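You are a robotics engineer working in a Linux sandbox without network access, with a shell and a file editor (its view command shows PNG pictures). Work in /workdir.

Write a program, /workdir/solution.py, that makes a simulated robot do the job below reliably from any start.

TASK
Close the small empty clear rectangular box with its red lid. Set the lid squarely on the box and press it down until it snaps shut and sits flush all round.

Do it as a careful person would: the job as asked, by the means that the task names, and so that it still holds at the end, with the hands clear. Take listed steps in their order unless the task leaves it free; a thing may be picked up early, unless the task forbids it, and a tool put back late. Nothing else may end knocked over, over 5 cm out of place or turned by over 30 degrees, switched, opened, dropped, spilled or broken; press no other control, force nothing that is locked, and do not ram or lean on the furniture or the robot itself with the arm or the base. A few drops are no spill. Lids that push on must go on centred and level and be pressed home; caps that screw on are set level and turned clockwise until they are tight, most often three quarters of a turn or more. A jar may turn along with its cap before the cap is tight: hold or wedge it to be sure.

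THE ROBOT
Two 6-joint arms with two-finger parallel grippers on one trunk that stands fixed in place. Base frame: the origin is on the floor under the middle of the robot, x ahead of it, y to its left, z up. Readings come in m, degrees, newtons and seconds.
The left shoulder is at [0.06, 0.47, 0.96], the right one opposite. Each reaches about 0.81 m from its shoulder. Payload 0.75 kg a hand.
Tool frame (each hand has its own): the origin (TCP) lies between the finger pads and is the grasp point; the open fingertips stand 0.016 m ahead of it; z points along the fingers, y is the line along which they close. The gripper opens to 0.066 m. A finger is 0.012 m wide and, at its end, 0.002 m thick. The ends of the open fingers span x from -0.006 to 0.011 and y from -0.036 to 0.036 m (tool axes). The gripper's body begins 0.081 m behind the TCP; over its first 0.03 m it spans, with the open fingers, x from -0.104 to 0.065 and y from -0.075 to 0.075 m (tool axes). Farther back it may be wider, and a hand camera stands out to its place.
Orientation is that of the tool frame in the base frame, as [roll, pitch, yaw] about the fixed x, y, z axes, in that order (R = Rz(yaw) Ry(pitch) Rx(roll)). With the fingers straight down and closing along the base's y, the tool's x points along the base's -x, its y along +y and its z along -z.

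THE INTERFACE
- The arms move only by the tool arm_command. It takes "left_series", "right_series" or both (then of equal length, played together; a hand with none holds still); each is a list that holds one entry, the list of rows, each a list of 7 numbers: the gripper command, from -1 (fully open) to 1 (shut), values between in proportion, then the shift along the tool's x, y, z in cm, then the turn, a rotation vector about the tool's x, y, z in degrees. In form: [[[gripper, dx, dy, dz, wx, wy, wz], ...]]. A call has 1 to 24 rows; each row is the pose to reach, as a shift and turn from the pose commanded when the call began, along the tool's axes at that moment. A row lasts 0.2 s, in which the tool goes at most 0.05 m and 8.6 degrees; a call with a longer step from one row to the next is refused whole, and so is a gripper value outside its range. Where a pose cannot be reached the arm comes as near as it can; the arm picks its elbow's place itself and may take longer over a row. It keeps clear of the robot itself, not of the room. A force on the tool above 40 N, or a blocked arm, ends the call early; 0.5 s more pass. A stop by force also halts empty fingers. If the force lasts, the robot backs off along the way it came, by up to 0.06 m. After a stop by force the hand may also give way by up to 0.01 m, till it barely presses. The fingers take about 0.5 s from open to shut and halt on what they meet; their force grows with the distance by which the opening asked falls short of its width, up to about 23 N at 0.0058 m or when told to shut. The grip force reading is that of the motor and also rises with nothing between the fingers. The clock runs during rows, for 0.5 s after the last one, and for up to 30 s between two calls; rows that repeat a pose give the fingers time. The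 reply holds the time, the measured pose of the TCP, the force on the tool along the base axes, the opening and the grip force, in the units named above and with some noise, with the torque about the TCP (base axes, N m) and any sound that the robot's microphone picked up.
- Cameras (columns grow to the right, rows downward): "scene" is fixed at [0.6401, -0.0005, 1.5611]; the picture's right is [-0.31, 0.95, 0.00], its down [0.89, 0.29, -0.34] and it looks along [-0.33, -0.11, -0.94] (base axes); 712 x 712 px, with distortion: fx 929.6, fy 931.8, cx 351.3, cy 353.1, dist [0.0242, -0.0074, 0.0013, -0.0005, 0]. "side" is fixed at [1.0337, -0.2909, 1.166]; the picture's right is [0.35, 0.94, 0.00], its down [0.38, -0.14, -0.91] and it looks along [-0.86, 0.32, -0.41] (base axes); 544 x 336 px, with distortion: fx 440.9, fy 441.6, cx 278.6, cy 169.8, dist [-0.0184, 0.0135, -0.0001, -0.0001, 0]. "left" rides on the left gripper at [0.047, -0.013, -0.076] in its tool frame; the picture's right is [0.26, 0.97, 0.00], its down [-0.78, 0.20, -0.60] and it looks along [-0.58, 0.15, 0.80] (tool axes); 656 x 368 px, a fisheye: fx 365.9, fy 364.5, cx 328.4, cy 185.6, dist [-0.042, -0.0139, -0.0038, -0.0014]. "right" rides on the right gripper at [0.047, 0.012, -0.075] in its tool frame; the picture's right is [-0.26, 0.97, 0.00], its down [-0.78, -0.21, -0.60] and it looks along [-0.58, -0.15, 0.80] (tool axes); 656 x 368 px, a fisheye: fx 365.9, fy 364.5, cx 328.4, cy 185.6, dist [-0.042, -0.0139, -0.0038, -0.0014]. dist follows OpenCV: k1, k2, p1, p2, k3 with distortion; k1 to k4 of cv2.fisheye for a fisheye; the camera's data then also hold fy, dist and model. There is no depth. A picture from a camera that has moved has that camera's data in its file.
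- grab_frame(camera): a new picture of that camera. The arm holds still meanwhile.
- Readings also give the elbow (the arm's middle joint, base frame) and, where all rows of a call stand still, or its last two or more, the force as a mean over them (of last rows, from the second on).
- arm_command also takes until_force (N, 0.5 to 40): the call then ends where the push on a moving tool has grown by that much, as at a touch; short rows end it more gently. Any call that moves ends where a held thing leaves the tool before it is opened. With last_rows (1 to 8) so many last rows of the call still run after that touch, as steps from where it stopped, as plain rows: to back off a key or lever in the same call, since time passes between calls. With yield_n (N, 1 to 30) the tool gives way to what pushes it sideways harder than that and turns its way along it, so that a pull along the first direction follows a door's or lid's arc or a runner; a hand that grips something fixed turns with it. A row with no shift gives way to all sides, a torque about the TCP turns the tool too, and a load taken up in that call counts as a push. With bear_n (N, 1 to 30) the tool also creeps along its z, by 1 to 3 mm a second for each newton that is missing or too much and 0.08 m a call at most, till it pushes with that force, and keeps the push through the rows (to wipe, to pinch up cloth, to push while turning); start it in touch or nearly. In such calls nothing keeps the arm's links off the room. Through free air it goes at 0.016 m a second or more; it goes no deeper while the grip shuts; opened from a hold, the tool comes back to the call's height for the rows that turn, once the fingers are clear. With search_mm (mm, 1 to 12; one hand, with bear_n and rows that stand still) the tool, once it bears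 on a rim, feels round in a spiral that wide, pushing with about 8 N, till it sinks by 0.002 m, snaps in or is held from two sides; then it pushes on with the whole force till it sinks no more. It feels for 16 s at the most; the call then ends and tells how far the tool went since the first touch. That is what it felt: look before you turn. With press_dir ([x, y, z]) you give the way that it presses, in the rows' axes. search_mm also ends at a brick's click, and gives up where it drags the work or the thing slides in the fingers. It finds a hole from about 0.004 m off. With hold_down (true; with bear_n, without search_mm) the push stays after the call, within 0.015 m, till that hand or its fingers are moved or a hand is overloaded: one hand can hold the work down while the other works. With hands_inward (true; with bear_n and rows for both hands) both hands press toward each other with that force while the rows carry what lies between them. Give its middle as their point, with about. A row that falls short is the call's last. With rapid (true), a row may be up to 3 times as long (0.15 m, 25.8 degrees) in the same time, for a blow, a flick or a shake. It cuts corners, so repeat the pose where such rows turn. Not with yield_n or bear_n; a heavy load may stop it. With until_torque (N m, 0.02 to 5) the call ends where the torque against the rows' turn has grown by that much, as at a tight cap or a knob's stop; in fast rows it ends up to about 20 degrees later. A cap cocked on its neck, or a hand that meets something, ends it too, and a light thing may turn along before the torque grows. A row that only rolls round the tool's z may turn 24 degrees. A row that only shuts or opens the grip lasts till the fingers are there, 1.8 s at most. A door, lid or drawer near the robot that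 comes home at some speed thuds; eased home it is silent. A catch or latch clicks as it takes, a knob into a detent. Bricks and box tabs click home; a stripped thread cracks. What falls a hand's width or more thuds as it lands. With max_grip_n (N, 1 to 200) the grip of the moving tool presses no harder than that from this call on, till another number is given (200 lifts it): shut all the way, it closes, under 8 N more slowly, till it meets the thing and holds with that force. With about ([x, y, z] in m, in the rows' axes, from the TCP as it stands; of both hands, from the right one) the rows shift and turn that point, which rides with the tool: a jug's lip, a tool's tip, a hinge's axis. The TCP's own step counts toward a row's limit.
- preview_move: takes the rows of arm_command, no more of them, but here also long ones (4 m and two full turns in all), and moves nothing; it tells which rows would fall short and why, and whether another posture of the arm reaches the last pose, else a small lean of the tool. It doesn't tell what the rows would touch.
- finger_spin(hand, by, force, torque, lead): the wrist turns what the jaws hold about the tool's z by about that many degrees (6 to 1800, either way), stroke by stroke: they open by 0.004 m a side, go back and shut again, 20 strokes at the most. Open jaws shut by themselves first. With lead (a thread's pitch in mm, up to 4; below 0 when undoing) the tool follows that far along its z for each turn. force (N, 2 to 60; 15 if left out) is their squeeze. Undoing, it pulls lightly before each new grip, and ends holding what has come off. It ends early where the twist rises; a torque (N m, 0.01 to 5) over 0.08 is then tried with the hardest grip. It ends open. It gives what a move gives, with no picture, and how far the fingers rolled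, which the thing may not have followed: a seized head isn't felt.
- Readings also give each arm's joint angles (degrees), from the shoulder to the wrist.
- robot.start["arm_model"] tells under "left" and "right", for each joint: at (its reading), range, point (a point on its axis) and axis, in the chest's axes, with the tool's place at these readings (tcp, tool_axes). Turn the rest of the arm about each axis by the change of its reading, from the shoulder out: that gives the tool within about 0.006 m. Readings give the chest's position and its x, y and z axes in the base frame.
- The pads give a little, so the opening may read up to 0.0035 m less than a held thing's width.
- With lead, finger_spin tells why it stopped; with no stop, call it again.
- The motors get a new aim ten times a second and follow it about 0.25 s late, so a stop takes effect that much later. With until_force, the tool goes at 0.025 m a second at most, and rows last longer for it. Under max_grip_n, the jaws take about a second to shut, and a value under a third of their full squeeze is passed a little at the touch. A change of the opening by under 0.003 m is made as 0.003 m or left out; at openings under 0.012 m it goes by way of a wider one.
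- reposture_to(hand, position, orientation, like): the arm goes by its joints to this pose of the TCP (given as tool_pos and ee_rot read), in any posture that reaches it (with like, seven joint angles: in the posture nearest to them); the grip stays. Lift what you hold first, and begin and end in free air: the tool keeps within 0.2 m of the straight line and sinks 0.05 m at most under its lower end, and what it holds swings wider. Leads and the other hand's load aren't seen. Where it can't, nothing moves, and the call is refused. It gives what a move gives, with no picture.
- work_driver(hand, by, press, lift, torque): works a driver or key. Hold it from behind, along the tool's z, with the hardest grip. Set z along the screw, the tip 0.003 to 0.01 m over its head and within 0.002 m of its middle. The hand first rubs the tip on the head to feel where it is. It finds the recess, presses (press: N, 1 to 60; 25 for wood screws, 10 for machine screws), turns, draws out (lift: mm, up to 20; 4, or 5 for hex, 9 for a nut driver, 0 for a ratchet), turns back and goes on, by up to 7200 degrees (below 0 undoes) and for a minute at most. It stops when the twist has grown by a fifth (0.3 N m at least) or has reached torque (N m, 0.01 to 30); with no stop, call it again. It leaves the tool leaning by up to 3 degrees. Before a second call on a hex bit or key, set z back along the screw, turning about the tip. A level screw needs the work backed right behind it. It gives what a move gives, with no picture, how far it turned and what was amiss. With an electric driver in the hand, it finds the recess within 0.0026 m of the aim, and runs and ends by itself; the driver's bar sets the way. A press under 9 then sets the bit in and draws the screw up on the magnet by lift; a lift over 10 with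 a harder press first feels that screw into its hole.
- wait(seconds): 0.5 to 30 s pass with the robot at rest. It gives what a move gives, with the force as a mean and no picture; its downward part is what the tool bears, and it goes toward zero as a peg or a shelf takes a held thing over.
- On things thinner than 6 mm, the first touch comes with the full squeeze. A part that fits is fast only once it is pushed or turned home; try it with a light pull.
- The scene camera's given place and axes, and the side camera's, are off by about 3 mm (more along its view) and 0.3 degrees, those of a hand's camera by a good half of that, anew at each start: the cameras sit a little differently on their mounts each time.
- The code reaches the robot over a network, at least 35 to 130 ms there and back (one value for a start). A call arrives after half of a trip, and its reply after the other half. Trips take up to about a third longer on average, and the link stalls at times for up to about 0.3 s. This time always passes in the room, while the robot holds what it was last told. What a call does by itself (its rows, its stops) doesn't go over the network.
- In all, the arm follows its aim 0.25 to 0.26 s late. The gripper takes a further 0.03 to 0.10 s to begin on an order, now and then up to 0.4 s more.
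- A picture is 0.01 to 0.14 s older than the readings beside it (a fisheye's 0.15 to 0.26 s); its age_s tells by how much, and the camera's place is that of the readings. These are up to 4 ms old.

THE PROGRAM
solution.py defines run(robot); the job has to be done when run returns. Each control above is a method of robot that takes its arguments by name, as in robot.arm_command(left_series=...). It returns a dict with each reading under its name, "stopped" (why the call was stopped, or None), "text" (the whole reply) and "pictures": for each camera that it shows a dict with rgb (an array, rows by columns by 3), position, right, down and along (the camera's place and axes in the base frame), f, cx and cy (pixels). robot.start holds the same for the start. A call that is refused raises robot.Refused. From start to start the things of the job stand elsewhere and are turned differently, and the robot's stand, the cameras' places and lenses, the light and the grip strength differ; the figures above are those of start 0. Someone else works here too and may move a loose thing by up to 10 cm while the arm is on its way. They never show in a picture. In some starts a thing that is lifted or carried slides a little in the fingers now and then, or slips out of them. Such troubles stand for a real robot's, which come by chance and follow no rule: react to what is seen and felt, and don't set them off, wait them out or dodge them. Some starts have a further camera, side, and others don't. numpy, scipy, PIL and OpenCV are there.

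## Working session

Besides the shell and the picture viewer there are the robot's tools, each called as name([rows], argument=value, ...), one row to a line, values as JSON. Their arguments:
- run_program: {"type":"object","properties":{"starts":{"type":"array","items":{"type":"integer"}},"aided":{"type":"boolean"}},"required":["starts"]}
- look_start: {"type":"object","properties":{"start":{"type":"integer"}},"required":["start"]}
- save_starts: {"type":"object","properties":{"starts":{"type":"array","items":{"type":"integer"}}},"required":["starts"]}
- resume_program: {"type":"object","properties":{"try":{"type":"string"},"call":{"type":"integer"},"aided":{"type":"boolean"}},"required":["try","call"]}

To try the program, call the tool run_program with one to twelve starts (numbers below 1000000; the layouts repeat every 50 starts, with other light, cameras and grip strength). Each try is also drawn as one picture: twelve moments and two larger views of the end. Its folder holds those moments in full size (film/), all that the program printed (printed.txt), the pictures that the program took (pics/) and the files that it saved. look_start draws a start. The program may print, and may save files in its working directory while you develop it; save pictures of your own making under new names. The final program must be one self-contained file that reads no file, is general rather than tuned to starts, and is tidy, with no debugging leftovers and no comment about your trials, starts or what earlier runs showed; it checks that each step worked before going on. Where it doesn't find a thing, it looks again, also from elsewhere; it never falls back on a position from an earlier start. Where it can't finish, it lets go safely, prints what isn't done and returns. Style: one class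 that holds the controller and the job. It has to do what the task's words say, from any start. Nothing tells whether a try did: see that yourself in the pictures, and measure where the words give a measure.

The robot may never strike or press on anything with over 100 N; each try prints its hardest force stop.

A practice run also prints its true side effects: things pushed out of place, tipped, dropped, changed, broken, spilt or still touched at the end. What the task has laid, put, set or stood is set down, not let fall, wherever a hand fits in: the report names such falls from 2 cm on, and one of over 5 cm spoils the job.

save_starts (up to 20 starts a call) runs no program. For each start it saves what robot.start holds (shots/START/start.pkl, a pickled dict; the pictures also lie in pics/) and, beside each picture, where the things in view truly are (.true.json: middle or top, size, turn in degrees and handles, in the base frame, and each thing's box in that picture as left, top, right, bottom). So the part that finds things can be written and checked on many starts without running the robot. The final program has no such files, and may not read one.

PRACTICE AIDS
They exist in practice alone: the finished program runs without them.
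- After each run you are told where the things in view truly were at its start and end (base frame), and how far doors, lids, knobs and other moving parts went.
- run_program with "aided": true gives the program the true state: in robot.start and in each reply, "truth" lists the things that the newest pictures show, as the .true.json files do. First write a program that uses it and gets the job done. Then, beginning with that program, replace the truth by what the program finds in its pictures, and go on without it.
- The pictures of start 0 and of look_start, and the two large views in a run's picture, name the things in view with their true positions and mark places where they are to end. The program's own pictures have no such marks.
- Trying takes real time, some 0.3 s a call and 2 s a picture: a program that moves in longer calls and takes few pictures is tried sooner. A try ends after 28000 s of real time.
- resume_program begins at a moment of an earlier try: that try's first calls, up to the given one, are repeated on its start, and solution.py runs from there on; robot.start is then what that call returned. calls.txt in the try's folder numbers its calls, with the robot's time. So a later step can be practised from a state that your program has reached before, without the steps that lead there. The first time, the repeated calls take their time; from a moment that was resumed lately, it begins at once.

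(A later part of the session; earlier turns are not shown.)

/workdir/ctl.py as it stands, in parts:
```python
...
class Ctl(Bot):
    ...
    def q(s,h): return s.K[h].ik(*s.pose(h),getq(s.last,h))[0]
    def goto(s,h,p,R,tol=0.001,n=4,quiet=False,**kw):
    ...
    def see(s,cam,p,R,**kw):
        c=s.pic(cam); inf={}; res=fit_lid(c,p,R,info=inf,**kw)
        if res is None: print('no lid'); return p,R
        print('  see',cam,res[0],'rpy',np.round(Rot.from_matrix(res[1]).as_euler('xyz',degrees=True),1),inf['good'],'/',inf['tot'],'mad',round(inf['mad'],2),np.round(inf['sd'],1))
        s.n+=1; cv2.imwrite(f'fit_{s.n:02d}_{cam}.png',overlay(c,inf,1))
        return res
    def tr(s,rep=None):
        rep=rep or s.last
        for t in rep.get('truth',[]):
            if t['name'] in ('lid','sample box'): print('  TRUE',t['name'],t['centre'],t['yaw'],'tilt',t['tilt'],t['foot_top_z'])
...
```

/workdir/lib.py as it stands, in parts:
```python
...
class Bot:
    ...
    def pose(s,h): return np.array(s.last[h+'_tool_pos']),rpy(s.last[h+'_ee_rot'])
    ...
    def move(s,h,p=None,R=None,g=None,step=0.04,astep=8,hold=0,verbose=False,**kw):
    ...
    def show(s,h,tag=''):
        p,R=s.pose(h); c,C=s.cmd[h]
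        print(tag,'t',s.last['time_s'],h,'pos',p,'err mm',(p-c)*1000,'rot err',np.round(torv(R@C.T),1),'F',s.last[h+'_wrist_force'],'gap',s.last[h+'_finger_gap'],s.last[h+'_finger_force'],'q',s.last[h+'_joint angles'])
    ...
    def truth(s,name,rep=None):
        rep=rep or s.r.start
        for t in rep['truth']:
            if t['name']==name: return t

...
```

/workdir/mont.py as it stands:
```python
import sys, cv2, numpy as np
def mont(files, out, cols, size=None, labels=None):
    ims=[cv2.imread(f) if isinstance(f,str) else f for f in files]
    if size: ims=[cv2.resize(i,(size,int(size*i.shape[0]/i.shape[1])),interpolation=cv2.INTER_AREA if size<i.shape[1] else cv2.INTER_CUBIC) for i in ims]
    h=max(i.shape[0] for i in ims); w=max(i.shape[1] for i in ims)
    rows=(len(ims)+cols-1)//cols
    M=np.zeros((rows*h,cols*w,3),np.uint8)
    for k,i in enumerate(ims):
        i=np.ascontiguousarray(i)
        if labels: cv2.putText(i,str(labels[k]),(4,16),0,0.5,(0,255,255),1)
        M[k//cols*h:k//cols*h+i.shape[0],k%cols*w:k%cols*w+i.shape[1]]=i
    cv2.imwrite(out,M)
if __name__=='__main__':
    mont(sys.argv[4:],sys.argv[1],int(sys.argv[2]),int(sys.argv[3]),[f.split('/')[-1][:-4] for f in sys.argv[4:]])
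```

View /workdir/v/a.png

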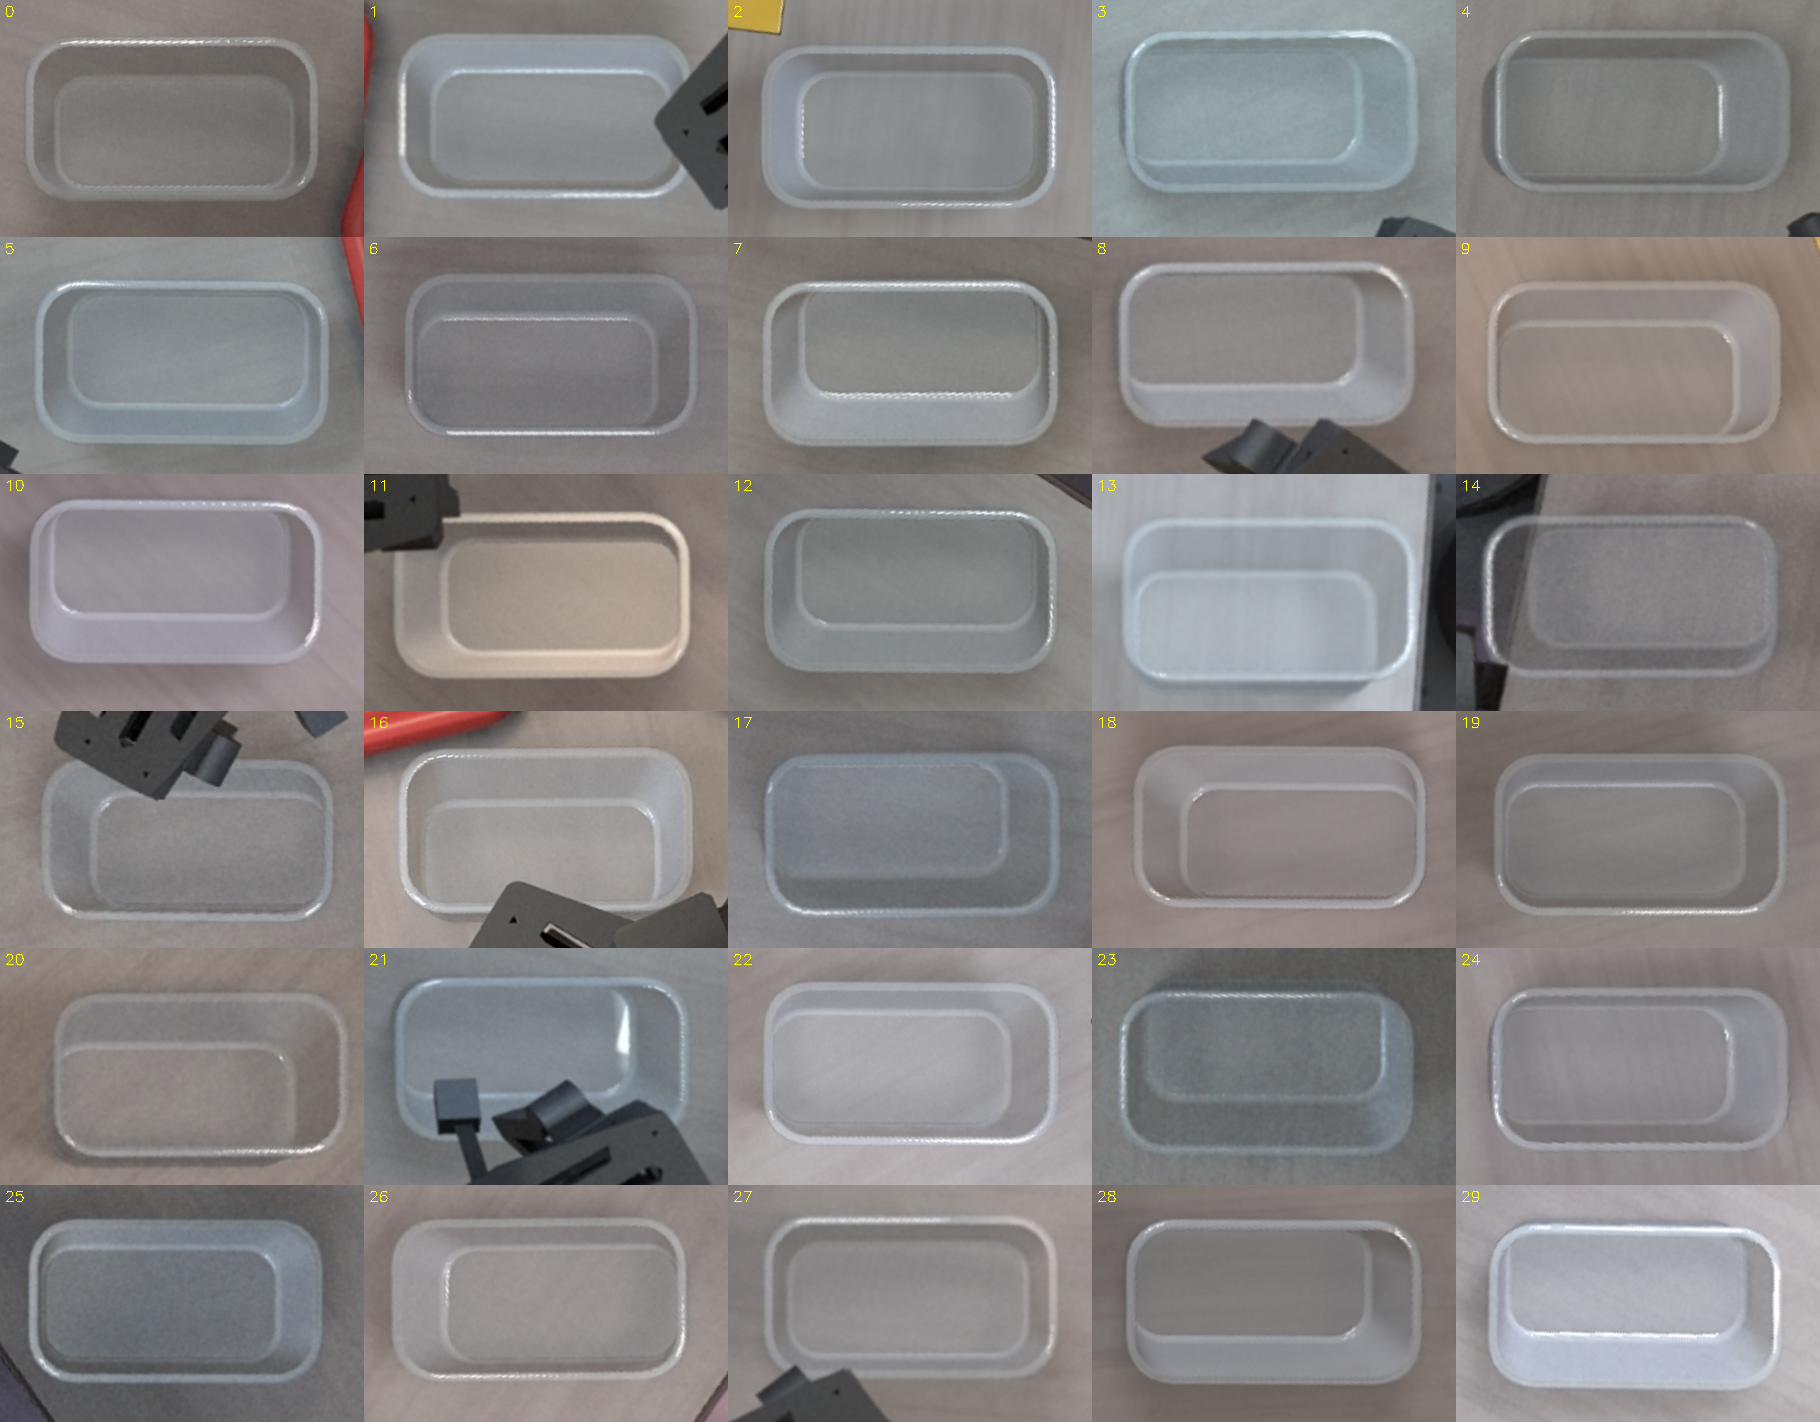

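```bash
cd /workdir; cat runs/007_start2/calls.txt | tail -12; cat > solution.py <<'E'
import sys; sys.path.insert(0,'/workdir')
from ctl import *
def run(robot):
    print(robot.start.keys())
    if 'arm_model' not in robot.start: robot.start['arm_model']=pickle.load(open('/workdir/shots/2/start.pkl','rb'))['arm_model']
    b=Ctl(robot); h='right'; b.grip[h]=1
    b.cmd[h]=b.pose(h)
    p,R=b.pose(h); P,Q=b.see(h,np.array([0.46,-0.19,0.774]),Rz(41)@rv([0,2.5,0]))
    rel=(R.T@(P-p),R.T@Q)
    def tool(P,Q):
        R=Q@rel[1].T; return P-R@rel[0],R
    B=np.array([0.453,0.059,0.781]); BQ=Rz(38)
    b.goto(h,*tool(np.array([0.48,-0.15,0.85]),BQ),n=1,step=0.02)
    off=np.zeros(3); dQ=np.eye(3)
    for z in (0.06,0.03,0.02,0.02):
        b.goto(h,*tool(B+[0,0,z]+off,dQ@BQ),step=0.02,hold=1); b.tr()
        t=b.truth('lid',b.last); 
        Ps,Qs=b.see('scene',np.array(t['centre'])-[0,0,0.0085],Rz(t['yaw']+180))
        off+=B+[0,0,z]-(np.array(t['centre'])-[0,0,0.0085]); dQ=BQ@Qs.T@dQ
    b.pic(h); b.pic('side')
    for z in (0.014,0.010,0.006,0.002,-0.002):
        b.goto(h,*tool(B+[0,0,z]+off,dQ@BQ),step=0.004,hold=1,n=1); b.tr()
        b.pic(h)
    b.pic('side')
    b.move(h,g=-1,hold=3); b.tr(); b.pic(h); b.pic('side'); b.pic('scene')
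E
```

```text
15 15.5 s arm_command
16 16.5 s arm_command
17 16.6 s grab_frame
18 18.4 s arm_command
19 18.4 s grab_frame
20 21.1 s arm_command
21 21.2 s grab_frame
22 21.3 s grab_frame
23 31.9 s wait
24 31.9 s grab_frame
25 32.1 s grab_frame
26 42.6 s wait
```

resume_program(try="007_start2", call=26, aided=true)

```text
start 2: the program ran to its end; ended at 71 s after 37 calls; force stops 0; side effects: none; picture: runs/008_start2/film.png
truly, at the start (base frame, m): sample box middle [0.453, 0.059, 0.75], turned -142.0 degrees; lid middle [0.46, -0.177, 0.738], turned -135.0 degrees; kitchen scale tare button middle [0.657, -0.078, 0.739], slid to -0.0 (shut 0.0, open 0.002); storage box middle [0.423, 0.416, 0.788], turned -129.0 degrees; kitchen scale middle [0.679, 0.021, 0.729], turned -45.0 degrees
truly, at the end (base frame, m): sample box middle [0.453, 0.059, 0.75], turned -142.0 degrees; lid middle [0.453, 0.061, 0.787], turned -142.0 degrees; kitchen scale tare button middle [0.657, -0.078, 0.739], slid to -0.0 (shut 0.0, open 0.002); kitchen scale middle [0.679, 0.021, 0.729], turned -45.0 degrees; storage box middle [0.423, 0.416, 0.788], turned -129.0 degrees; sanding block middle [0.753, -0.117, 0.735], turned -133.0 degrees
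truly, parts that move: kitchen scale tare button slides from 0 (shut) to 2 (open) mm: -0 at the start, -0 to -0 on the way, -0 at the end
 0.1 [0.2 0.2 1.  1.  1.  0.1]
goto right 2 err [ 0.7058 -0.4794  0.379 ] [-0.3 -0.4  0.1] q [ 60.  36.  89. -23.  27.  38.] F [1.4, 2.4, 5.0] gap 0.0486 32.6
  TRUE sample box [0.453, 0.059, 0.75] -142.0 tilt 0 [0.72, 0.781]
  TRUE lid [0.454, 0.059, 0.821] -142.0 tilt 1 [0.812, 0.83]
  see scene [0.4565 0.0565 0.8182] rpy [ 1.5 -0.9 38.1] 129 / 172 mad 0.07 [0.2 0.3 1.  1.4 1.4 0.1]
goto right 4 err [1.9669 0.0663 0.2269] [-0.1 -0.4  0.4] q [ 60.  38.  88. -24.  27.  39.] F [-7.5, -11.2, 4.5] gap 0.0486 32.8
  TRUE sample box [0.453, 0.059, 0.75] -142.0 tilt 0 [0.72, 0.781]
  TRUE lid [0.454, 0.06, 0.81] -142.0 tilt 2 [0.799, 0.821]
  see scene [0.4566 0.0565 0.8084] rpy [-0.6 -0.8 38.3] 131 / 171 mad 0.11 [0.2 0.3 1.3 1.4 1.1 0.1]
goto right 4 err [2.2571 0.352  2.3393] [-0.  -0.6  0.2] q [ 60.  38.  87. -22.  28.  38.] F [4.3, 9.5, -7.7] gap 0.0486 33.2
  TRUE sample box [0.453, 0.059, 0.75] -142.0 tilt 0 [0.72, 0.781]
  TRUE lid [0.453, 0.059, 0.811] -142.0 tilt 2 [0.8, 0.823]
  see scene [0.4556 0.0559 0.8088] rpy [ 0.5 -1.3 37.9] 131 / 172 mad 0.12 [0.2 0.2 1.  1.2 1.3 0.1]
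goto right 1 err [ 1.6485 -0.1855  4.5939] [-0.1 -0.4 -0.2] q [ 60.  38.  86. -21.  30.  36.] F [-9.0, -15.3, 1.9] gap 0.0486 33.0
  TRUE sample box [0.453, 0.059, 0.75] -142.0 tilt 0 [0.72, 0.781]
  TRUE lid [0.453, 0.058, 0.806] -143.0 tilt 4 [0.792, 0.821]
goto right 1 err [1.8485 1.6145 6.6939] [ 0.3 -0.7  0. ] q [ 60.  39.  86. -21.  29.  37.] F [1.6, 4.2, 6.0] gap 0.0486 33.0
  TRUE sample box [0.453, 0.059, 0.75] -142.0 tilt 0 [0.72, 0.781]
  TRUE lid [0.453, 0.06, 0.805] -142.0 tilt 3 [0.791, 0.819]
goto right 1 err [1.9485 1.6145 6.6939] [ 0.2 -0.7  0.3] q [ 60.  39.  86. -22.  29.  37.] F [1.5, 3.7, 5.9] gap 0.0486 32.6
  TRUE sample box [0.453, 0.059, 0.75] -142.0 tilt 0 [0.72, 0.781]
  TRUE lid [0.453, 0.06, 0.801] -142.0 tilt 3 [0.787, 0.815]
goto right 1 err [1.9485 1.6145 6.4939] [ 0.2 -0.8  0.3] q [ 60.  39.  86. -22.  28.  37.] F [0.8, 2.6, 5.1] gap 0.0486 33.0
  TRUE sample box [0.453, 0.059, 0.75] -142.0 tilt 0 [0.72, 0.781]
  TRUE lid [0.453, 0.06, 0.797] -142.0 tilt 3 [0.783, 0.811]
goto right 1 err [2.1485 1.5145 6.7939] [ 0.2 -0.8  0.4] q [ 60.  40.  86. -22.  28.  38.] F [2.3, 3.4, 5.9] gap 0.0486 32.6
  TRUE sample box [0.453, 0.059, 0.75] -142.0 tilt 0 [0.72, 0.781]
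  TRUE lid [0.453, 0.061, 0.793] -142.0 tilt 3 [0.779, 0.807]
  TRUE sample box [0.453, 0.059, 0.75] -142.0 tilt 0 [0.72, 0.781]
  TRUE lid [0.453, 0.061, 0.787] -142.0 tilt 7 [0.768, 0.805]
```

```bash
cd /workdir; D=$(ls -d runs/* | tail -1); head -4 $D/printed.txt; ls $D/pics | grep png | tr '\n' ' '; python3 - <<E
import glob,cv2
from mont import mont
R=sorted(glob.glob('$D/pics/*right.png'))[-7:]; S=sorted(glob.glob('$D/pics/*side.png'))[-3:]
def cr(f,x,y,w,h,k): 
    im=cv2.imread(f)[y:y+h,x:x+w]; return cv2.resize(im,None,fx=k,fy=k,interpolation=cv2.INTER_CUBIC)
mont([R[0],R[2],R[4],R[5],R[6],cr(sorted(glob.glob('$D/pics/*scene.png'))[-1],250,400,328,250,1.47)]+[cr(s,220,205,200,131,2.8) for s in S],'v/a.png',3)
E
```

```text
dict_keys(['stopped', 'text', 'time_s', 'left_tool_pos', 'left_ee_rot', 'left_wrist_force', 'left_mean force', 'left_ft_torque', 'left_finger_gap', 'left_finger_force', 'left_joint angles', 'left_elbow', 'right_tool_pos', 'right_ee_rot', 'right_wrist_force', 'right_mean force', 'right_ft_torque', 'right_finger_gap', 'right_finger_force', 'right_joint angles', 'right_elbow', 'chest position', 'chest axes', 'truth', 'pictures', 'arm_model'])
  see right [ 0.461  -0.1894  0.7754] rpy [-1.   2.4 40.8] 59 / 97 mad 0.09 [0.4 0.3 0.2 0.2 0.1 0.2]
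goto right 1 err [ 0.5367 -1.0256  4.6149] [ 0.  -0.5 -0.1] q [ 36.  12. 121.   4.  19.  -5.] F [0.9, -0.9, -10.4] gap 0.0486 32.6
goto right 4 err [ 0.5367 -0.6256 -0.8851] [-0.4 -0.1  0.1] q [ 59.  35.  84. -16.  35.  31.] F [10.7, 14.9, -5.4] gap 0.0486 33.3
033_right.png 040_scene.png 043_scene.png 048_scene.png 053_scene.png 054_right.png 055_side.png 057_right.png 059_right.png 061_right.png 064_right.png 066_right.png 067_side.png 069_right.png 070_side.png 071_scene.png 
```

View /workdir/v/a.png

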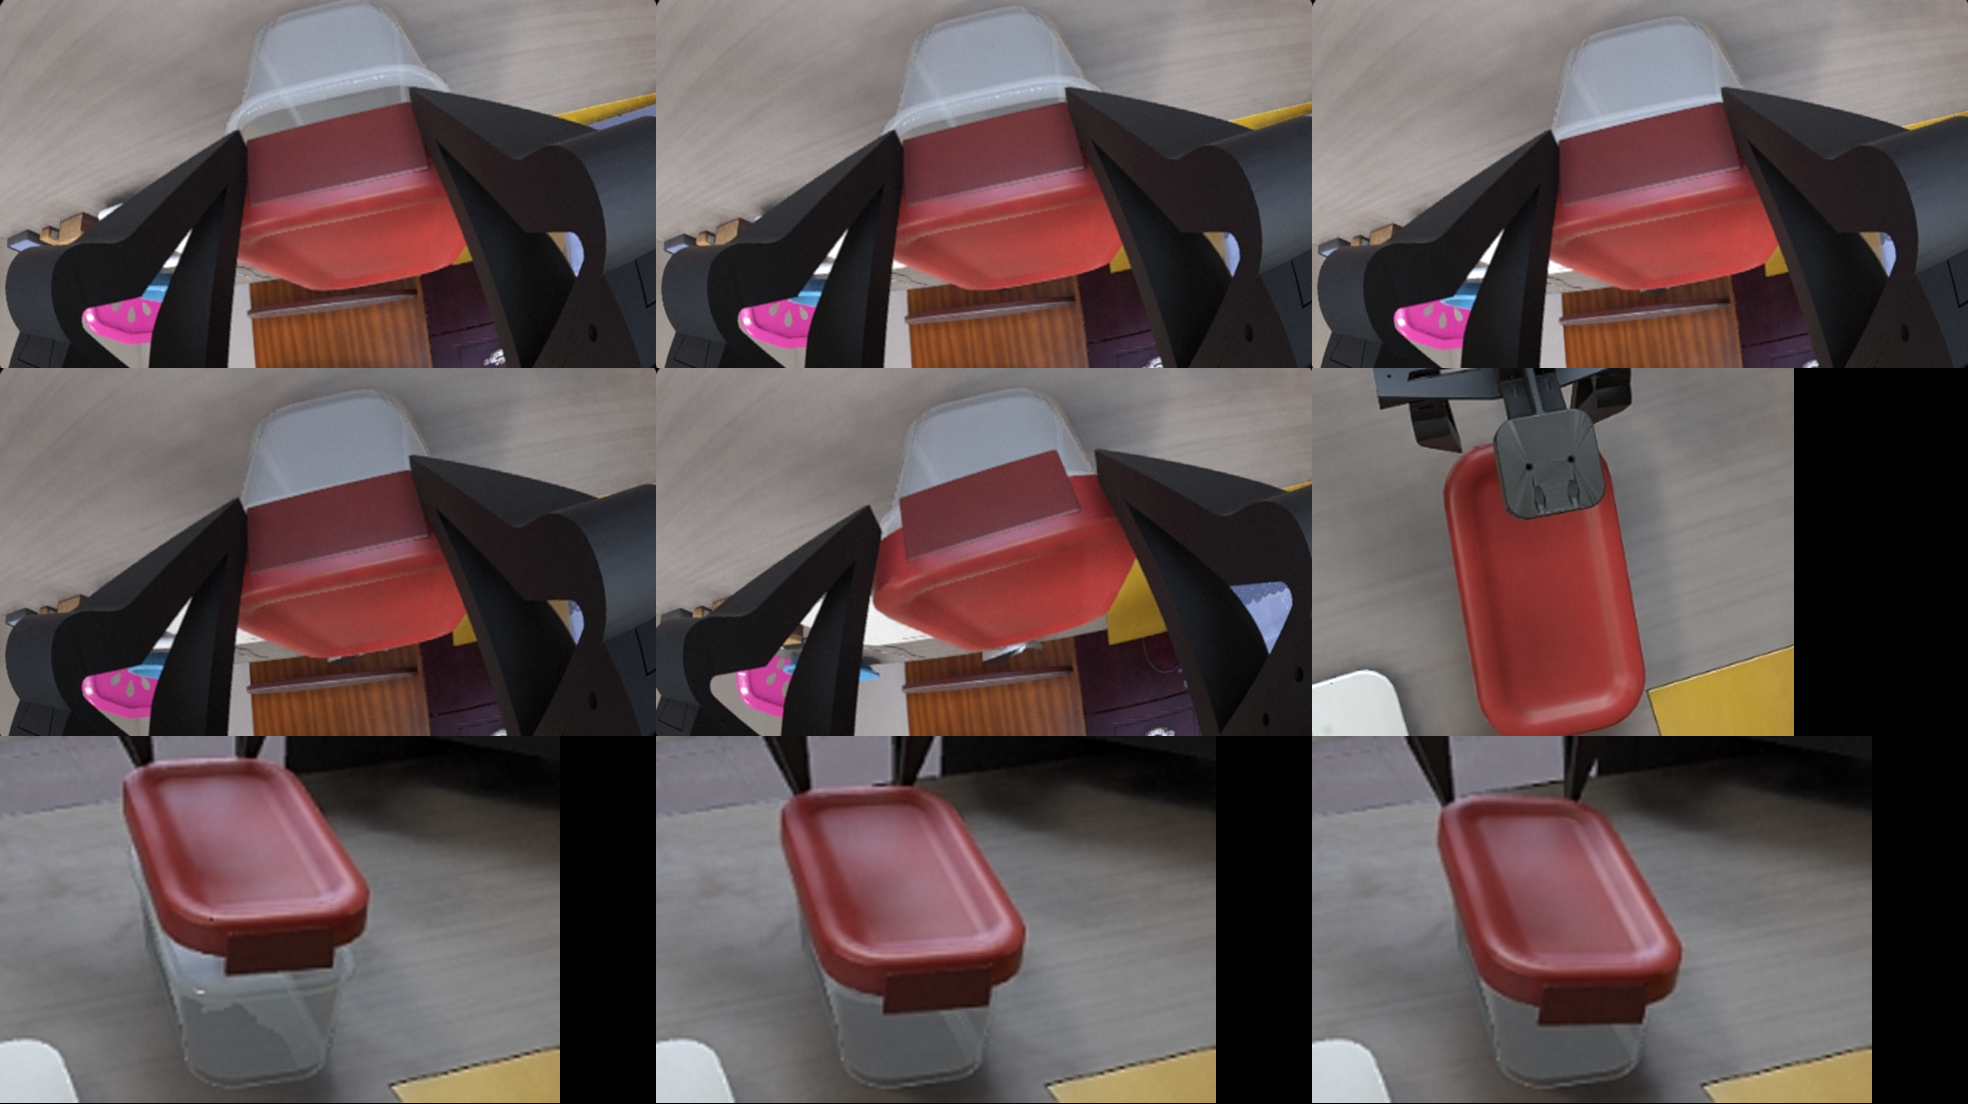

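```bash
cd /workdir; tail -3 runs/008_start2/calls.txt; cat > solution.py <<'E'
import sys; sys.path.insert(0,'/workdir')
from ctl import *
def run(robot):
    b=Ctl(robot) if 'right_tool_pos' in robot.start else None; h='right'
    B=np.array([0.453,0.059,0.781]); BQ=Rz(38)
    p,R=b.pose(h)
    b.goto(h,p+BQ@[-0.02,0,0.02],R,n=1); b.tr()
    P,Q=b.see(h,B+[0,0,-0.003],BQ@rv([-7,0,0]))
    b.goto(h,p+BQ@[-0.02,0,0.06],R,n=1); b.tr()
    P,Q=b.see(h,P,Q)
    R=Rz(50)@rv([0,-30,0])@DOWN
    tip=np.array([0.005,0,0.015])
    top=P+Q@[0,0,0.014]-R@tip
    b.goto(h,top+[0,0,0.03],R,n=2,g=1); b.tr()
    b.goto(h,top+[0,0,0.005],R,n=2); b.tr()
    z0=b.cmd[h][0].copy()
    for k in range(1,12):
        b.move(h,z0-[0,0,0.004*k],hold=1); b.show(h); b.tr()
        print([ (k,v) for k,v in b.last.items() if 'sound' in k or 'hear' in k or 'mic' in k or 'mean' in k])
        if b.last['stopped']: break
    print(b.last['text'])
    b.pic('side')
    b.move(h,z0+[0,0,0.04],hold=1); b.tr(); b.pic('side')
E
```

```text
61 70.8 s grab_frame
62 70.9 s grab_frame
63 71.0 s grab_frame
```

resume_program(try="008_start2", call=60, aided=true)

```text
start 2: the program ran to its end; ended at 88 s after 22 calls; force stops 0; side effects: none; picture: runs/009_start2/film.png
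truly, at the start (base frame, m): sample box middle [0.453, 0.059, 0.75], turned -142.0 degrees; lid middle [0.46, -0.177, 0.738], turned -135.0 degrees; kitchen scale tare button middle [0.657, -0.078, 0.739], slid to -0.0 (shut 0.0, open 0.002); storage box middle [0.423, 0.416, 0.788], turned -129.0 degrees; kitchen scale middle [0.679, 0.021, 0.729], turned -45.0 degrees
truly, at the end (base frame, m): sample box middle [0.451, 0.055, 0.75], turned -142.0 degrees; lid middle [0.451, 0.055, 0.781], turned -142.0 degrees; kitchen scale middle [0.679, 0.021, 0.729], turned -45.0 degrees; kitchen scale tare button middle [0.657, -0.078, 0.739], slid to -0.0 (shut 0.0, open 0.002); storage box middle [0.423, 0.416, 0.788], turned -129.0 degrees; sanding block middle [0.753, -0.117, 0.735], turned -133.0 degrees; metal scoop middle [0.785, 0.241, 0.741], turned -131.0 degrees; rubber stamp middle [0.792, -0.191, 0.759], turned -135.0 degrees; marker pen middle [0.859, -0.039, 0.729], turned -55.0 degrees
truly, parts that move: kitchen scale tare button slides from 0 (shut) to 2 (open) mm: -0 at the start, -0 to -0 on the way, -0 at the end
E lid [0.455, 0.061, 0.781] -142.0 tilt 0 [0.772, 0.789]
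[]
 t 82.3 right pos [0.4475 0.0688 0.8084] err mm [1.7241 2.6562 8.8703] rot err [ 0.6 -0.3  0.1] F [-1.0, -0.7, 9.6] gap 0.0 25.9 q [55.0, 54.3, 0.0, 57.0, -3.9, 36.8, 7.3]
  TRUE sample box [0.455, 0.062, 0.75] -142.0 tilt 0 [0.72, 0.781]
  TRUE lid [0.455, 0.062, 0.781] -142.0 tilt 0 [0.772, 0.789]
[]
 t 83.3 right pos [0.4481 0.07   0.8083] err mm [ 2.3241  3.8562 12.7703] rot err [ 0.8 -0.7  0.1] F [-4.2, -7.0, 13.0] gap 0.0 25.9 q [55.0, 54.4, 0.0, 57.0, -4.0, 36.3, 7.3]
  TRUE sample box [0.456, 0.063, 0.75] -142.0 tilt 0 [0.72, 0.781]
  TRUE lid [0.456, 0.063, 0.78] -142.0 tilt 0 [0.772, 0.789]
[]
 t 84.2 right pos [0.4491 0.0708 0.808 ] err mm [ 3.3241  4.6562 16.4703] rot err [ 1.2 -1.   0.1] F [-0.3, 0.6, 13.6] gap 0.0 26.1 q [55.0, 54.5, 0.0, 57.1, -4.0, 35.7, 7.4]
  TRUE sample box [0.456, 0.064, 0.75] -142.0 tilt 0 [0.72, 0.781]
  TRUE lid [0.457, 0.064, 0.78] -142.0 tilt 0 [0.772, 0.789]
[]
 t 85.2 right pos [0.4496 0.0716 0.808 ] err mm [ 3.8241  5.4562 20.4703] rot err [ 1.5 -1.1  0.2] F [-0.7, -0.4, 16.2] gap 0.0 25.8 q [55.0, 54.5, 0.0, 57.1, -4.1, 35.2, 7.4]
  TRUE sample box [0.457, 0.065, 0.75] -142.0 tilt 0 [0.72, 0.781]
  TRUE lid [0.457, 0.065, 0.78] -142.0 tilt 0 [0.772, 0.789]
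[]
 t 86.2 right pos [0.4502 0.0724 0.8078] err mm [ 4.4241  6.2562 24.2703] rot err [ 1.8 -1.4  0.2] F [-4.5, -6.0, 18.7] gap 0.0 25.7 q [55.0, 54.6, 0.0, 57.1, -4.1, 34.8, 7.5]
  TRUE sample box [0.457, 0.065, 0.75] -142.0 tilt 0 [0.72, 0.781]
  TRUE lid [0.458, 0.066, 0.78] -142.0 tilt 0 [0.772, 0.789]
[]
time_s: 86.2
left_tool_pos: [0.3202, 0.153, 1.0475]
left_ee_rot: [179.5, -0.7, -179.9]
left_wrist_force: [0.4, -0.4, -0.4]
left_ft_torque: [0.0, 0.0, -0.01]
left_finger_gap: 0.0659
left_finger_force: 0.0
left_joint angles: [50.5, 10.4, 0.0, 79.0, 0.2, 91.4, 50.6]
left_elbow: [0.132, 0.383, 1.2441]
right_tool_pos: [0.4502, 0.0724, 0.8078]
right_ee_rot: [179.6, 33.7, -130.0]
right_wrist_force: [-4.5, -6.0, 18.7]
right_ft_torque: [-0.47, 0.35, 0.02]
right_finger_gap: 0.0
right_finger_force: 25.7
right_joint angles: [55.0, 54.6, 0.0, 57.1, -4.1, 34.8, 7.5]
right_elbow: [0.22, -0.2419, 1.0848]
right joints allow a turn about the tool's z of: [160.0, -180.0]
chest position: [-0.0004, -0.0001, 0.96]
chest axes: [[1.0, 0.0, 0.0003], [0.0, 1.0, 0.0002], [-0.0003, -0.0002, 1.0]]
  TRUE sample box [0.451, 0.055, 0.75] -142.0 tilt 0 [0.72, 0.781]
  TRUE lid [0.451, 0.055, 0.781] -142.0 tilt 0 [0.772, 0.789]
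```

```bash
cd /workdir; D=$(ls -d runs/* | tail -1); grep -v "TRUE sample" $D/printed.txt | cut -c1-190 | head -48
```

```text
goto right 1 err [ -0.0398  -1.9868 -11.5   ] [-0.8  0.5 -0.1] q [ 61.  36.  91. -23.  28.  40.] F [8.2, 15.5, -4.9] gap 0.0659 0.1
  TRUE lid [0.453, 0.059, 0.781] -142.0 tilt 0 [0.772, 0.789]
  see right [0.4438 0.066  0.785 ] rpy [ 1.3 -1.4 39.8] 90 / 100 mad 0.12 [0.2 0.1 0.1 0.1 0.1 0.1]
goto right 1 err [ -1.3398  -3.8868 -11.2   ] [-1.2  0.7 -0.1] q [ 61.  32.  91. -20.  34.  35.] F [0.5, -0.3, -9.1] gap 0.0659 0.2
  TRUE lid [0.453, 0.059, 0.781] -142.0 tilt 0 [0.772, 0.789]
  see right [0.446  0.0673 0.7802] rpy [ 1.2 -0.9 39.6] 96 / 110 mad 0.17 [0.2 0.2 0.2 0.2 0.2 0.1]
goto right 2 err [-0.9346 -1.2083 -5.1597] [-0.4  0.5 -0.1] q [55. 52. 56. -4. 43.  7.] F [-14.6, -18.9, 2.7] gap 0.0 25.9
  TRUE lid [0.453, 0.059, 0.781] -142.0 tilt 0 [0.772, 0.789]
goto right 2 err [-0.0346 -0.7083 -6.1597] [-0.4  0.2  0.1] q [55. 54. 56. -4. 40.  7.] F [13.9, 20.8, -1.1] gap 0.0 26.2
  TRUE lid [0.453, 0.06, 0.781] -142.0 tilt 0 [0.772, 0.789]
 t 76.4 right pos [0.4443 0.0646 0.8085] err mm [ -1.4759  -1.5438 -15.0297] rot err [-1.3  0.9 -0. ] F [10.3, 16.1, 0.7] gap 0.0 25.9 q [55.0, 54.2, 0.0, 56.3, -3.8, 39.7, 7.2]
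  TRUE lid [0.453, 0.06, 0.781] -142.0 tilt 0 [0.772, 0.789]
[]
 t 77.4 right pos [0.4449 0.065  0.8084] err mm [ -0.8759  -1.1438 -11.1297] rot err [-0.8  0.6  0.1] F [13.0, 19.5, 2.1] gap 0.0 25.8 q [55.0, 54.2, 0.0, 56.7, -3.8, 38.9, 7.3]
  TRUE lid [0.454, 0.061, 0.78] -142.0 tilt 0 [0.772, 0.789]
[]
 t 78.3 right pos [0.4453 0.0655 0.8086] err mm [-0.4759 -0.6438 -6.9297] rot err [-0.6  0.4 -0. ] F [8.7, 11.7, 3.1] gap 0.0 25.4 q [55.0, 54.2, 0.0, 56.8, -3.8, 38.6, 7.3]
  TRUE lid [0.454, 0.061, 0.781] -142.0 tilt 0 [0.772, 0.789]
[]
 t 79.3 right pos [0.4457 0.0658 0.8087] err mm [-0.0759 -0.3438 -2.8297] rot err [-0.5  0.3 -0.1] F [-0.8, 0.0, 4.0] gap 0.0 25.7 q [55.0, 54.2, 0.0, 56.8, -3.8, 38.3, 7.3]
  TRUE lid [0.454, 0.061, 0.781] -142.0 tilt 0 [0.772, 0.789]
[]
 t 80.3 right pos [0.4462 0.0672 0.8086] err mm [0.4241 1.0562 1.0703] rot err [-0.1  0.1  0. ] F [-3.2, -3.8, 6.5] gap 0.0 25.8 q [55.0, 54.2, 0.0, 56.9, -3.8, 37.7, 7.3]
  TRUE lid [0.454, 0.061, 0.781] -142.0 tilt 0 [0.772, 0.789]
[]
 t 81.3 right pos [0.4467 0.0679 0.8085] err mm [0.9241 1.7562 4.9703] rot err [ 0.2 -0.1  0. ] F [1.3, 0.5, 7.5] gap 0.0 25.8 q [55.0, 54.2, 0.0, 56.9, -3.8, 37.3, 7.3]
  TRUE lid [0.455, 0.061, 0.781] -142.0 tilt 0 [0.772, 0.789]
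[]
 t 82.3 right pos [0.4475 0.0688 0.8084] err mm [1.7241 2.6562 8.8703] rot err [ 0.6 -0.3  0.1] F [-1.0, -0.7, 9.6] gap 0.0 25.9 q [55.0, 54.3, 0.0, 57.0, -3.9, 36.8, 7.3]
  TRUE lid [0.455, 0.062, 0.781] -142.0 tilt 0 [0.772, 0.789]
[]
 t 83.3 right pos [0.4481 0.07   0.8083] err mm [ 2.3241  3.8562 12.7703] rot err [ 0.8 -0.7  0.1] F [-4.2, -7.0, 13.0] gap 0.0 25.9 q [55.0, 54.4, 0.0, 57.0, -4.0, 36.3, 7.3]
  TRUE lid [0.456, 0.063, 0.78] -142.0 tilt 0 [0.772, 0.789]
[]
 t 84.2 right pos [0.4491 0.0708 0.808 ] err mm [ 3.3241  4.6562 16.4703] rot err [ 1.2 -1.   0.1] F [-0.3, 0.6, 13.6] gap 0.0 26.1 q [55.0, 54.5, 0.0, 57.1, -4.0, 35.7, 7.4]
  TRUE lid [0.457, 0.064, 0.78] -142.0 tilt 0 [0.772, 0.789]
[]
 t 85.2 right pos [0.4496 0.0716 0.808 ] err mm [ 3.8241  5.4562 20.4703] rot err [ 1.5 -1.1  0.2] F [-0.7, -0.4, 16.2] gap 0.0 25.8 q [55.0, 54.5, 0.0, 57.1, -4.1, 35.2, 7.4]
  TRUE lid [0.457, 0.065, 0.78] -142.0 tilt 0 [0.772, 0.789]
[]
 t 86.2 right pos [0.4502 0.0724 0.8078] err mm [ 4.4241  6.2562 24.2703] rot err [ 1.8 -1.4  0.2] F [-4.5, -6.0, 18.7] gap 0.0 25.7 q [55.0, 54.6, 0.0, 57.1, -4.1, 34.8, 7.5]
  TRUE lid [0.458, 0.066, 0.78] -142.0 tilt 0 [0.772, 0.789]
[]
time_s: 86.2
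left_tool_pos: [0.3202, 0.153, 1.0475]
left_ee_rot: [179.5, -0.7, -179.9]
left_wrist_force: [0.4, -0.4, -0.4]
left_ft_torque: [0.0, 0.0, -0.01]
```

```bash
cd /workdir; tail -7 runs/009_start2/calls.txt; cat >> ctl.py <<'E'
KNOWN=('time_s','left_','right_','chest','left joints','right joints')
def extra(rep): return [l for l in rep['text'].split('\n') if not l.startswith(KNOWN)]
E
cat > solution.py <<'E'
import sys; sys.path.insert(0,'/workdir')
from ctl import *
def run(robot):
    b=Ctl(robot); h='right'; b.grip[h]=1
    p,R=b.pose(h); b.cmd[h]=(p-np.array([4.4241,6.2562,24.2703])*1e-3,rv([-1.8,1.4,-0.2])@R)
    z0=b.cmd[h][0].copy(); K=b.K[h]
    for k in range(1,12):
        b.move(h,z0-np.array([0.0005,0.0008,0.004])*k,hold=2); b.show(h); b.tr()
        print(extra(b.last),b.last.get(h+'_mean force'),b.last[h+'_ft_torque'],K.ik(*b.cmd[h],b.q(h))[0]-b.q(h))
        if b.last['stopped']: break
    b.move(h,p+[0,0,0.05],R,hold=1); b.tr(); b.pic('side')
E
```

```text
76 83.3 s arm_command
77 84.2 s arm_command
78 85.2 s arm_command
79 86.2 s arm_command
80 86.2 s grab_frame
81 87.6 s arm_command
82 87.7 s grab_frame
```

resume_program(try="009_start2", call=79, aided=true)

```text
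start 2: the program ran to its end; ended at 101 s after 13 calls; force stops 0; side effects: none; picture: runs/010_start2/film.png
truly, at the start (base frame, m): sample box middle [0.453, 0.059, 0.75], turned -142.0 degrees; lid middle [0.46, -0.177, 0.738], turned -135.0 degrees; kitchen scale tare button middle [0.657, -0.078, 0.739], slid to -0.0 (shut 0.0, open 0.002); storage box middle [0.423, 0.416, 0.788], turned -129.0 degrees; kitchen scale middle [0.679, 0.021, 0.729], turned -45.0 degrees
truly, at the end (base frame, m): sample box middle [0.453, 0.058, 0.75], turned -142.0 degrees; lid middle [0.453, 0.058, 0.779], turned -142.0 degrees; kitchen scale middle [0.679, 0.021, 0.729], turned -45.0 degrees; kitchen scale tare button middle [0.657, -0.078, 0.739], slid to -0.0 (shut 0.0, open 0.002); storage box middle [0.423, 0.416, 0.788], turned -129.0 degrees; sanding block middle [0.753, -0.117, 0.735], turned -133.0 degrees; metal scoop middle [0.785, 0.241, 0.741], turned -131.0 degrees; rubber stamp middle [0.792, -0.191, 0.759], turned -135.0 degrees; marker pen middle [0.859, -0.039, 0.729], turned -55.0 degrees
truly, parts that move: kitchen scale tare button slides from 0 (shut) to 2 (open) mm: -0 at the start, -0 to -0 on the way, -0 at the end
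[0.4535 0.0766 0.8068] err mm [10.7241 15.3562 47.0703] rot err [ 4.  -3.   0.2] F [6.2, 10.1, 28.5] gap 0.0 26.1 q [55.0, 54.7, 0.0, 58.3, -4.6, 30.8, 8.0]
  TRUE sample box [0.461, 0.071, 0.75] -142.0 tilt 0 [0.72, 0.781]
  TRUE lid [0.461, 0.071, 0.779] -142.0 tilt 0 [0.771, 0.788]
[] [7.32, 10.61, 28.69] [-0.55, 0.41, -0.01] [-0.0178  3.0656  1.6454  0.1315  0.2772  0.1437]
 t 94.5 right pos [0.4538 0.0775 0.8067] err mm [11.5241 17.0562 50.9703] rot err [ 4.3 -3.2  0.3] F [7.3, 11.3, 28.8] gap 0.0 25.6 q [54.9, 54.7, 0.0, 58.5, -4.7, 30.2, 8.0]
  TRUE sample box [0.462, 0.072, 0.75] -142.0 tilt 0 [0.72, 0.781]
  TRUE lid [0.462, 0.072, 0.779] -142.0 tilt 0 [0.771, 0.788]
[] [7.35, 11.12, 29.96] [-0.61, 0.37, 0.01] [-0.0254  3.2876  1.8528 -0.0018  0.2587  0.2742]
 t 95.6 right pos [0.4542 0.078  0.8067] err mm [12.4241 18.3562 54.9703] rot err [ 4.6 -3.5  0.2] F [8.5, 12.0, 30.9] gap 0.0 25.7 q [54.9, 54.7, 0.0, 58.8, -4.8, 29.6, 8.2]
  TRUE sample box [0.462, 0.072, 0.75] -142.0 tilt 0 [0.72, 0.781]
  TRUE lid [0.462, 0.072, 0.779] -142.0 tilt 0 [0.771, 0.788]
[] [7.54, 11.11, 31.75] [-0.62, 0.41, -0.02] [-0.0583  3.5792  1.9418  0.2182  0.2652 -0.0029]
 t 96.8 right pos [0.4548 0.0782 0.8068] err mm [13.5241 19.3562 59.0703] rot err [ 4.9 -3.7  0.2] F [2.7, 6.8, 32.7] gap 0.0 25.7 q [54.9, 54.6, 0.0, 59.0, -4.9, 29.1, 8.3]
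  TRUE sample box [0.463, 0.073, 0.75] -142.0 tilt 0 [0.72, 0.781]
  TRUE lid [0.463, 0.073, 0.779] -142.0 tilt 0 [0.771, 0.788]
[] [5.39, 8.22, 32.62] [-0.58, 0.39, -0.04] [-0.0324  3.8773  2.0829  0.213   0.1264  0.0432]
 t 98.0 right pos [0.4552 0.0787 0.8066] err mm [14.4241 20.6562 62.8703] rot err [ 5.4 -4.   0.3] F [7.3, 12.4, 34.7] gap 0.0 25.6 q [54.9, 54.6, 0.0, 59.3, -5.0, 28.2, 8.4]
  TRUE sample box [0.463, 0.074, 0.75] -142.0 tilt 0 [0.72, 0.781]
  TRUE lid [0.463, 0.074, 0.779] -142.0 tilt 0 [0.771, 0.788]
[] [7.7, 11.25, 35.23] [-0.64, 0.4, -0.04] [ 0.0091  4.2552  1.8663 -0.0134  0.5848  0.3675]
 t 99.2 right pos [0.4556 0.0791 0.8066] err mm [15.3241 21.8562 66.8703] rot err [ 5.7 -4.3  0.2] F [7.6, 11.1, 36.0] gap 0.0 25.7 q [54.9, 54.6, 0.0, 59.5, -5.2, 27.6, 8.6]
  TRUE sample box [0.464, 0.074, 0.75] -142.0 tilt 0 [0.72, 0.781]
  TRUE lid [0.464, 0.074, 0.779] -142.0 tilt 0 [0.771, 0.788]
[] [8.21, 11.86, 36.75] [-0.66, 0.43, -0.04] [-0.0183  4.5802  1.8874  0.2245  0.6252  0.0761]
  TRUE sample box [0.453, 0.058, 0.75] -142.0 tilt 0 [0.72, 0.781]
  TRUE lid [0.453, 0.058, 0.779] -142.0 tilt 0 [0.771, 0.788]
```

```bash
cd /workdir; D=$(ls -d runs/* | tail -1); grep -v "TRUE sample" $D/printed.txt | cut -c1-230 | head -18
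```

```text
 t 87.4 right pos [0.451  0.0732 0.8079] err mm [ 5.7241  7.9562 28.1703] rot err [ 2.2 -1.7  0.2] F [0.7, 1.7, 19.0] gap 0.0 26.2 q [55.0, 54.6, 0.0, 57.3, -4.2, 34.1, 7.5]
  TRUE lid [0.459, 0.067, 0.78] -142.0 tilt 0 [0.772, 0.789]
[] [1.19, 2.15, 19.72] [-0.45, 0.33, -0.03] [0.0037 1.9544 0.819  0.0405 0.0112 0.2228]
 t 88.6 right pos [0.4513 0.0737 0.8069] err mm [ 6.5241  9.2562 31.1703] rot err [ 2.5 -1.9  0.3] F [-0.1, 0.0, 21.0] gap 0.0 25.1 q [55.0, 54.7, 0.0, 57.5, -4.3, 33.4, 7.7]
  TRUE lid [0.459, 0.068, 0.779] -142.0 tilt 0 [0.771, 0.788]
['heard: snap'] [1.1, 1.63, 20.72] [-0.45, 0.32, -0.03] [ 0.0197  2.1364  0.9203 -0.0899  0.1395  0.3592]
 t 89.7 right pos [0.4518 0.0743 0.807 ] err mm [ 7.5241 10.6562 35.2703] rot err [ 2.8 -2.1  0.2] F [2.7, 2.0, 23.1] gap 0.0 25.9 q [55.0, 54.7, 0.0, 57.6, -4.4, 32.9, 7.8]
  TRUE lid [0.459, 0.068, 0.779] -142.0 tilt 0 [0.771, 0.788]
[] [2.21, 3.21, 22.62] [-0.49, 0.38, -0.02] [-0.0068  2.3263  1.2748  0.0508 -0.1149  0.1623]
 t 90.9 right pos [0.4523 0.0755 0.8068] err mm [ 8.5241 12.6562 39.0703] rot err [ 3.2 -2.4  0.1] F [3.2, 6.1, 25.0] gap 0.0 25.9 q [55.0, 54.7, 0.0, 57.8, -4.5, 32.2, 8.0]
  TRUE lid [0.46, 0.069, 0.779] -142.0 tilt 0 [0.771, 0.788]
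[] [4.09, 5.88, 24.52] [-0.52, 0.33, -0.03] [-0.0386  2.4795  1.5584  0.0824 -0.0509  0.0505]
 t 92.1 right pos [0.4527 0.076  0.8068] err mm [ 9.4241 13.9562 43.0703] rot err [ 3.4 -2.6  0.2] F [0.8, -0.6, 27.1] gap 0.0 26.0 q [55.0, 54.7, 0.0, 57.9, -4.6, 31.8, 8.0]
  TRUE lid [0.461, 0.07, 0.779] -142.0 tilt 0 [0.771, 0.788]
[] [1.23, 0.97, 25.64] [-0.54, 0.37, -0.06] [-0.0268  2.7167  1.7988 -0.0204 -0.2219  0.2511]
 t 93.3 right pos [0.4535 0.0766 0.8068] err mm [10.7241 15.3562 47.0703] rot err [ 4.  -3.   0.2] F [6.2, 10.1, 28.5] gap 0.0 26.1 q [55.0, 54.7, 0.0, 58.3, -4.6, 30.8, 8.0]
  TRUE lid [0.461, 0.071, 0.779] -142.0 tilt 0 [0.771, 0.788]
[] [7.32, 10.61, 28.69] [-0.55, 0.41, -0.01] [-0.0178  3.0656  1.6454  0.1315  0.2772  0.1437]
```

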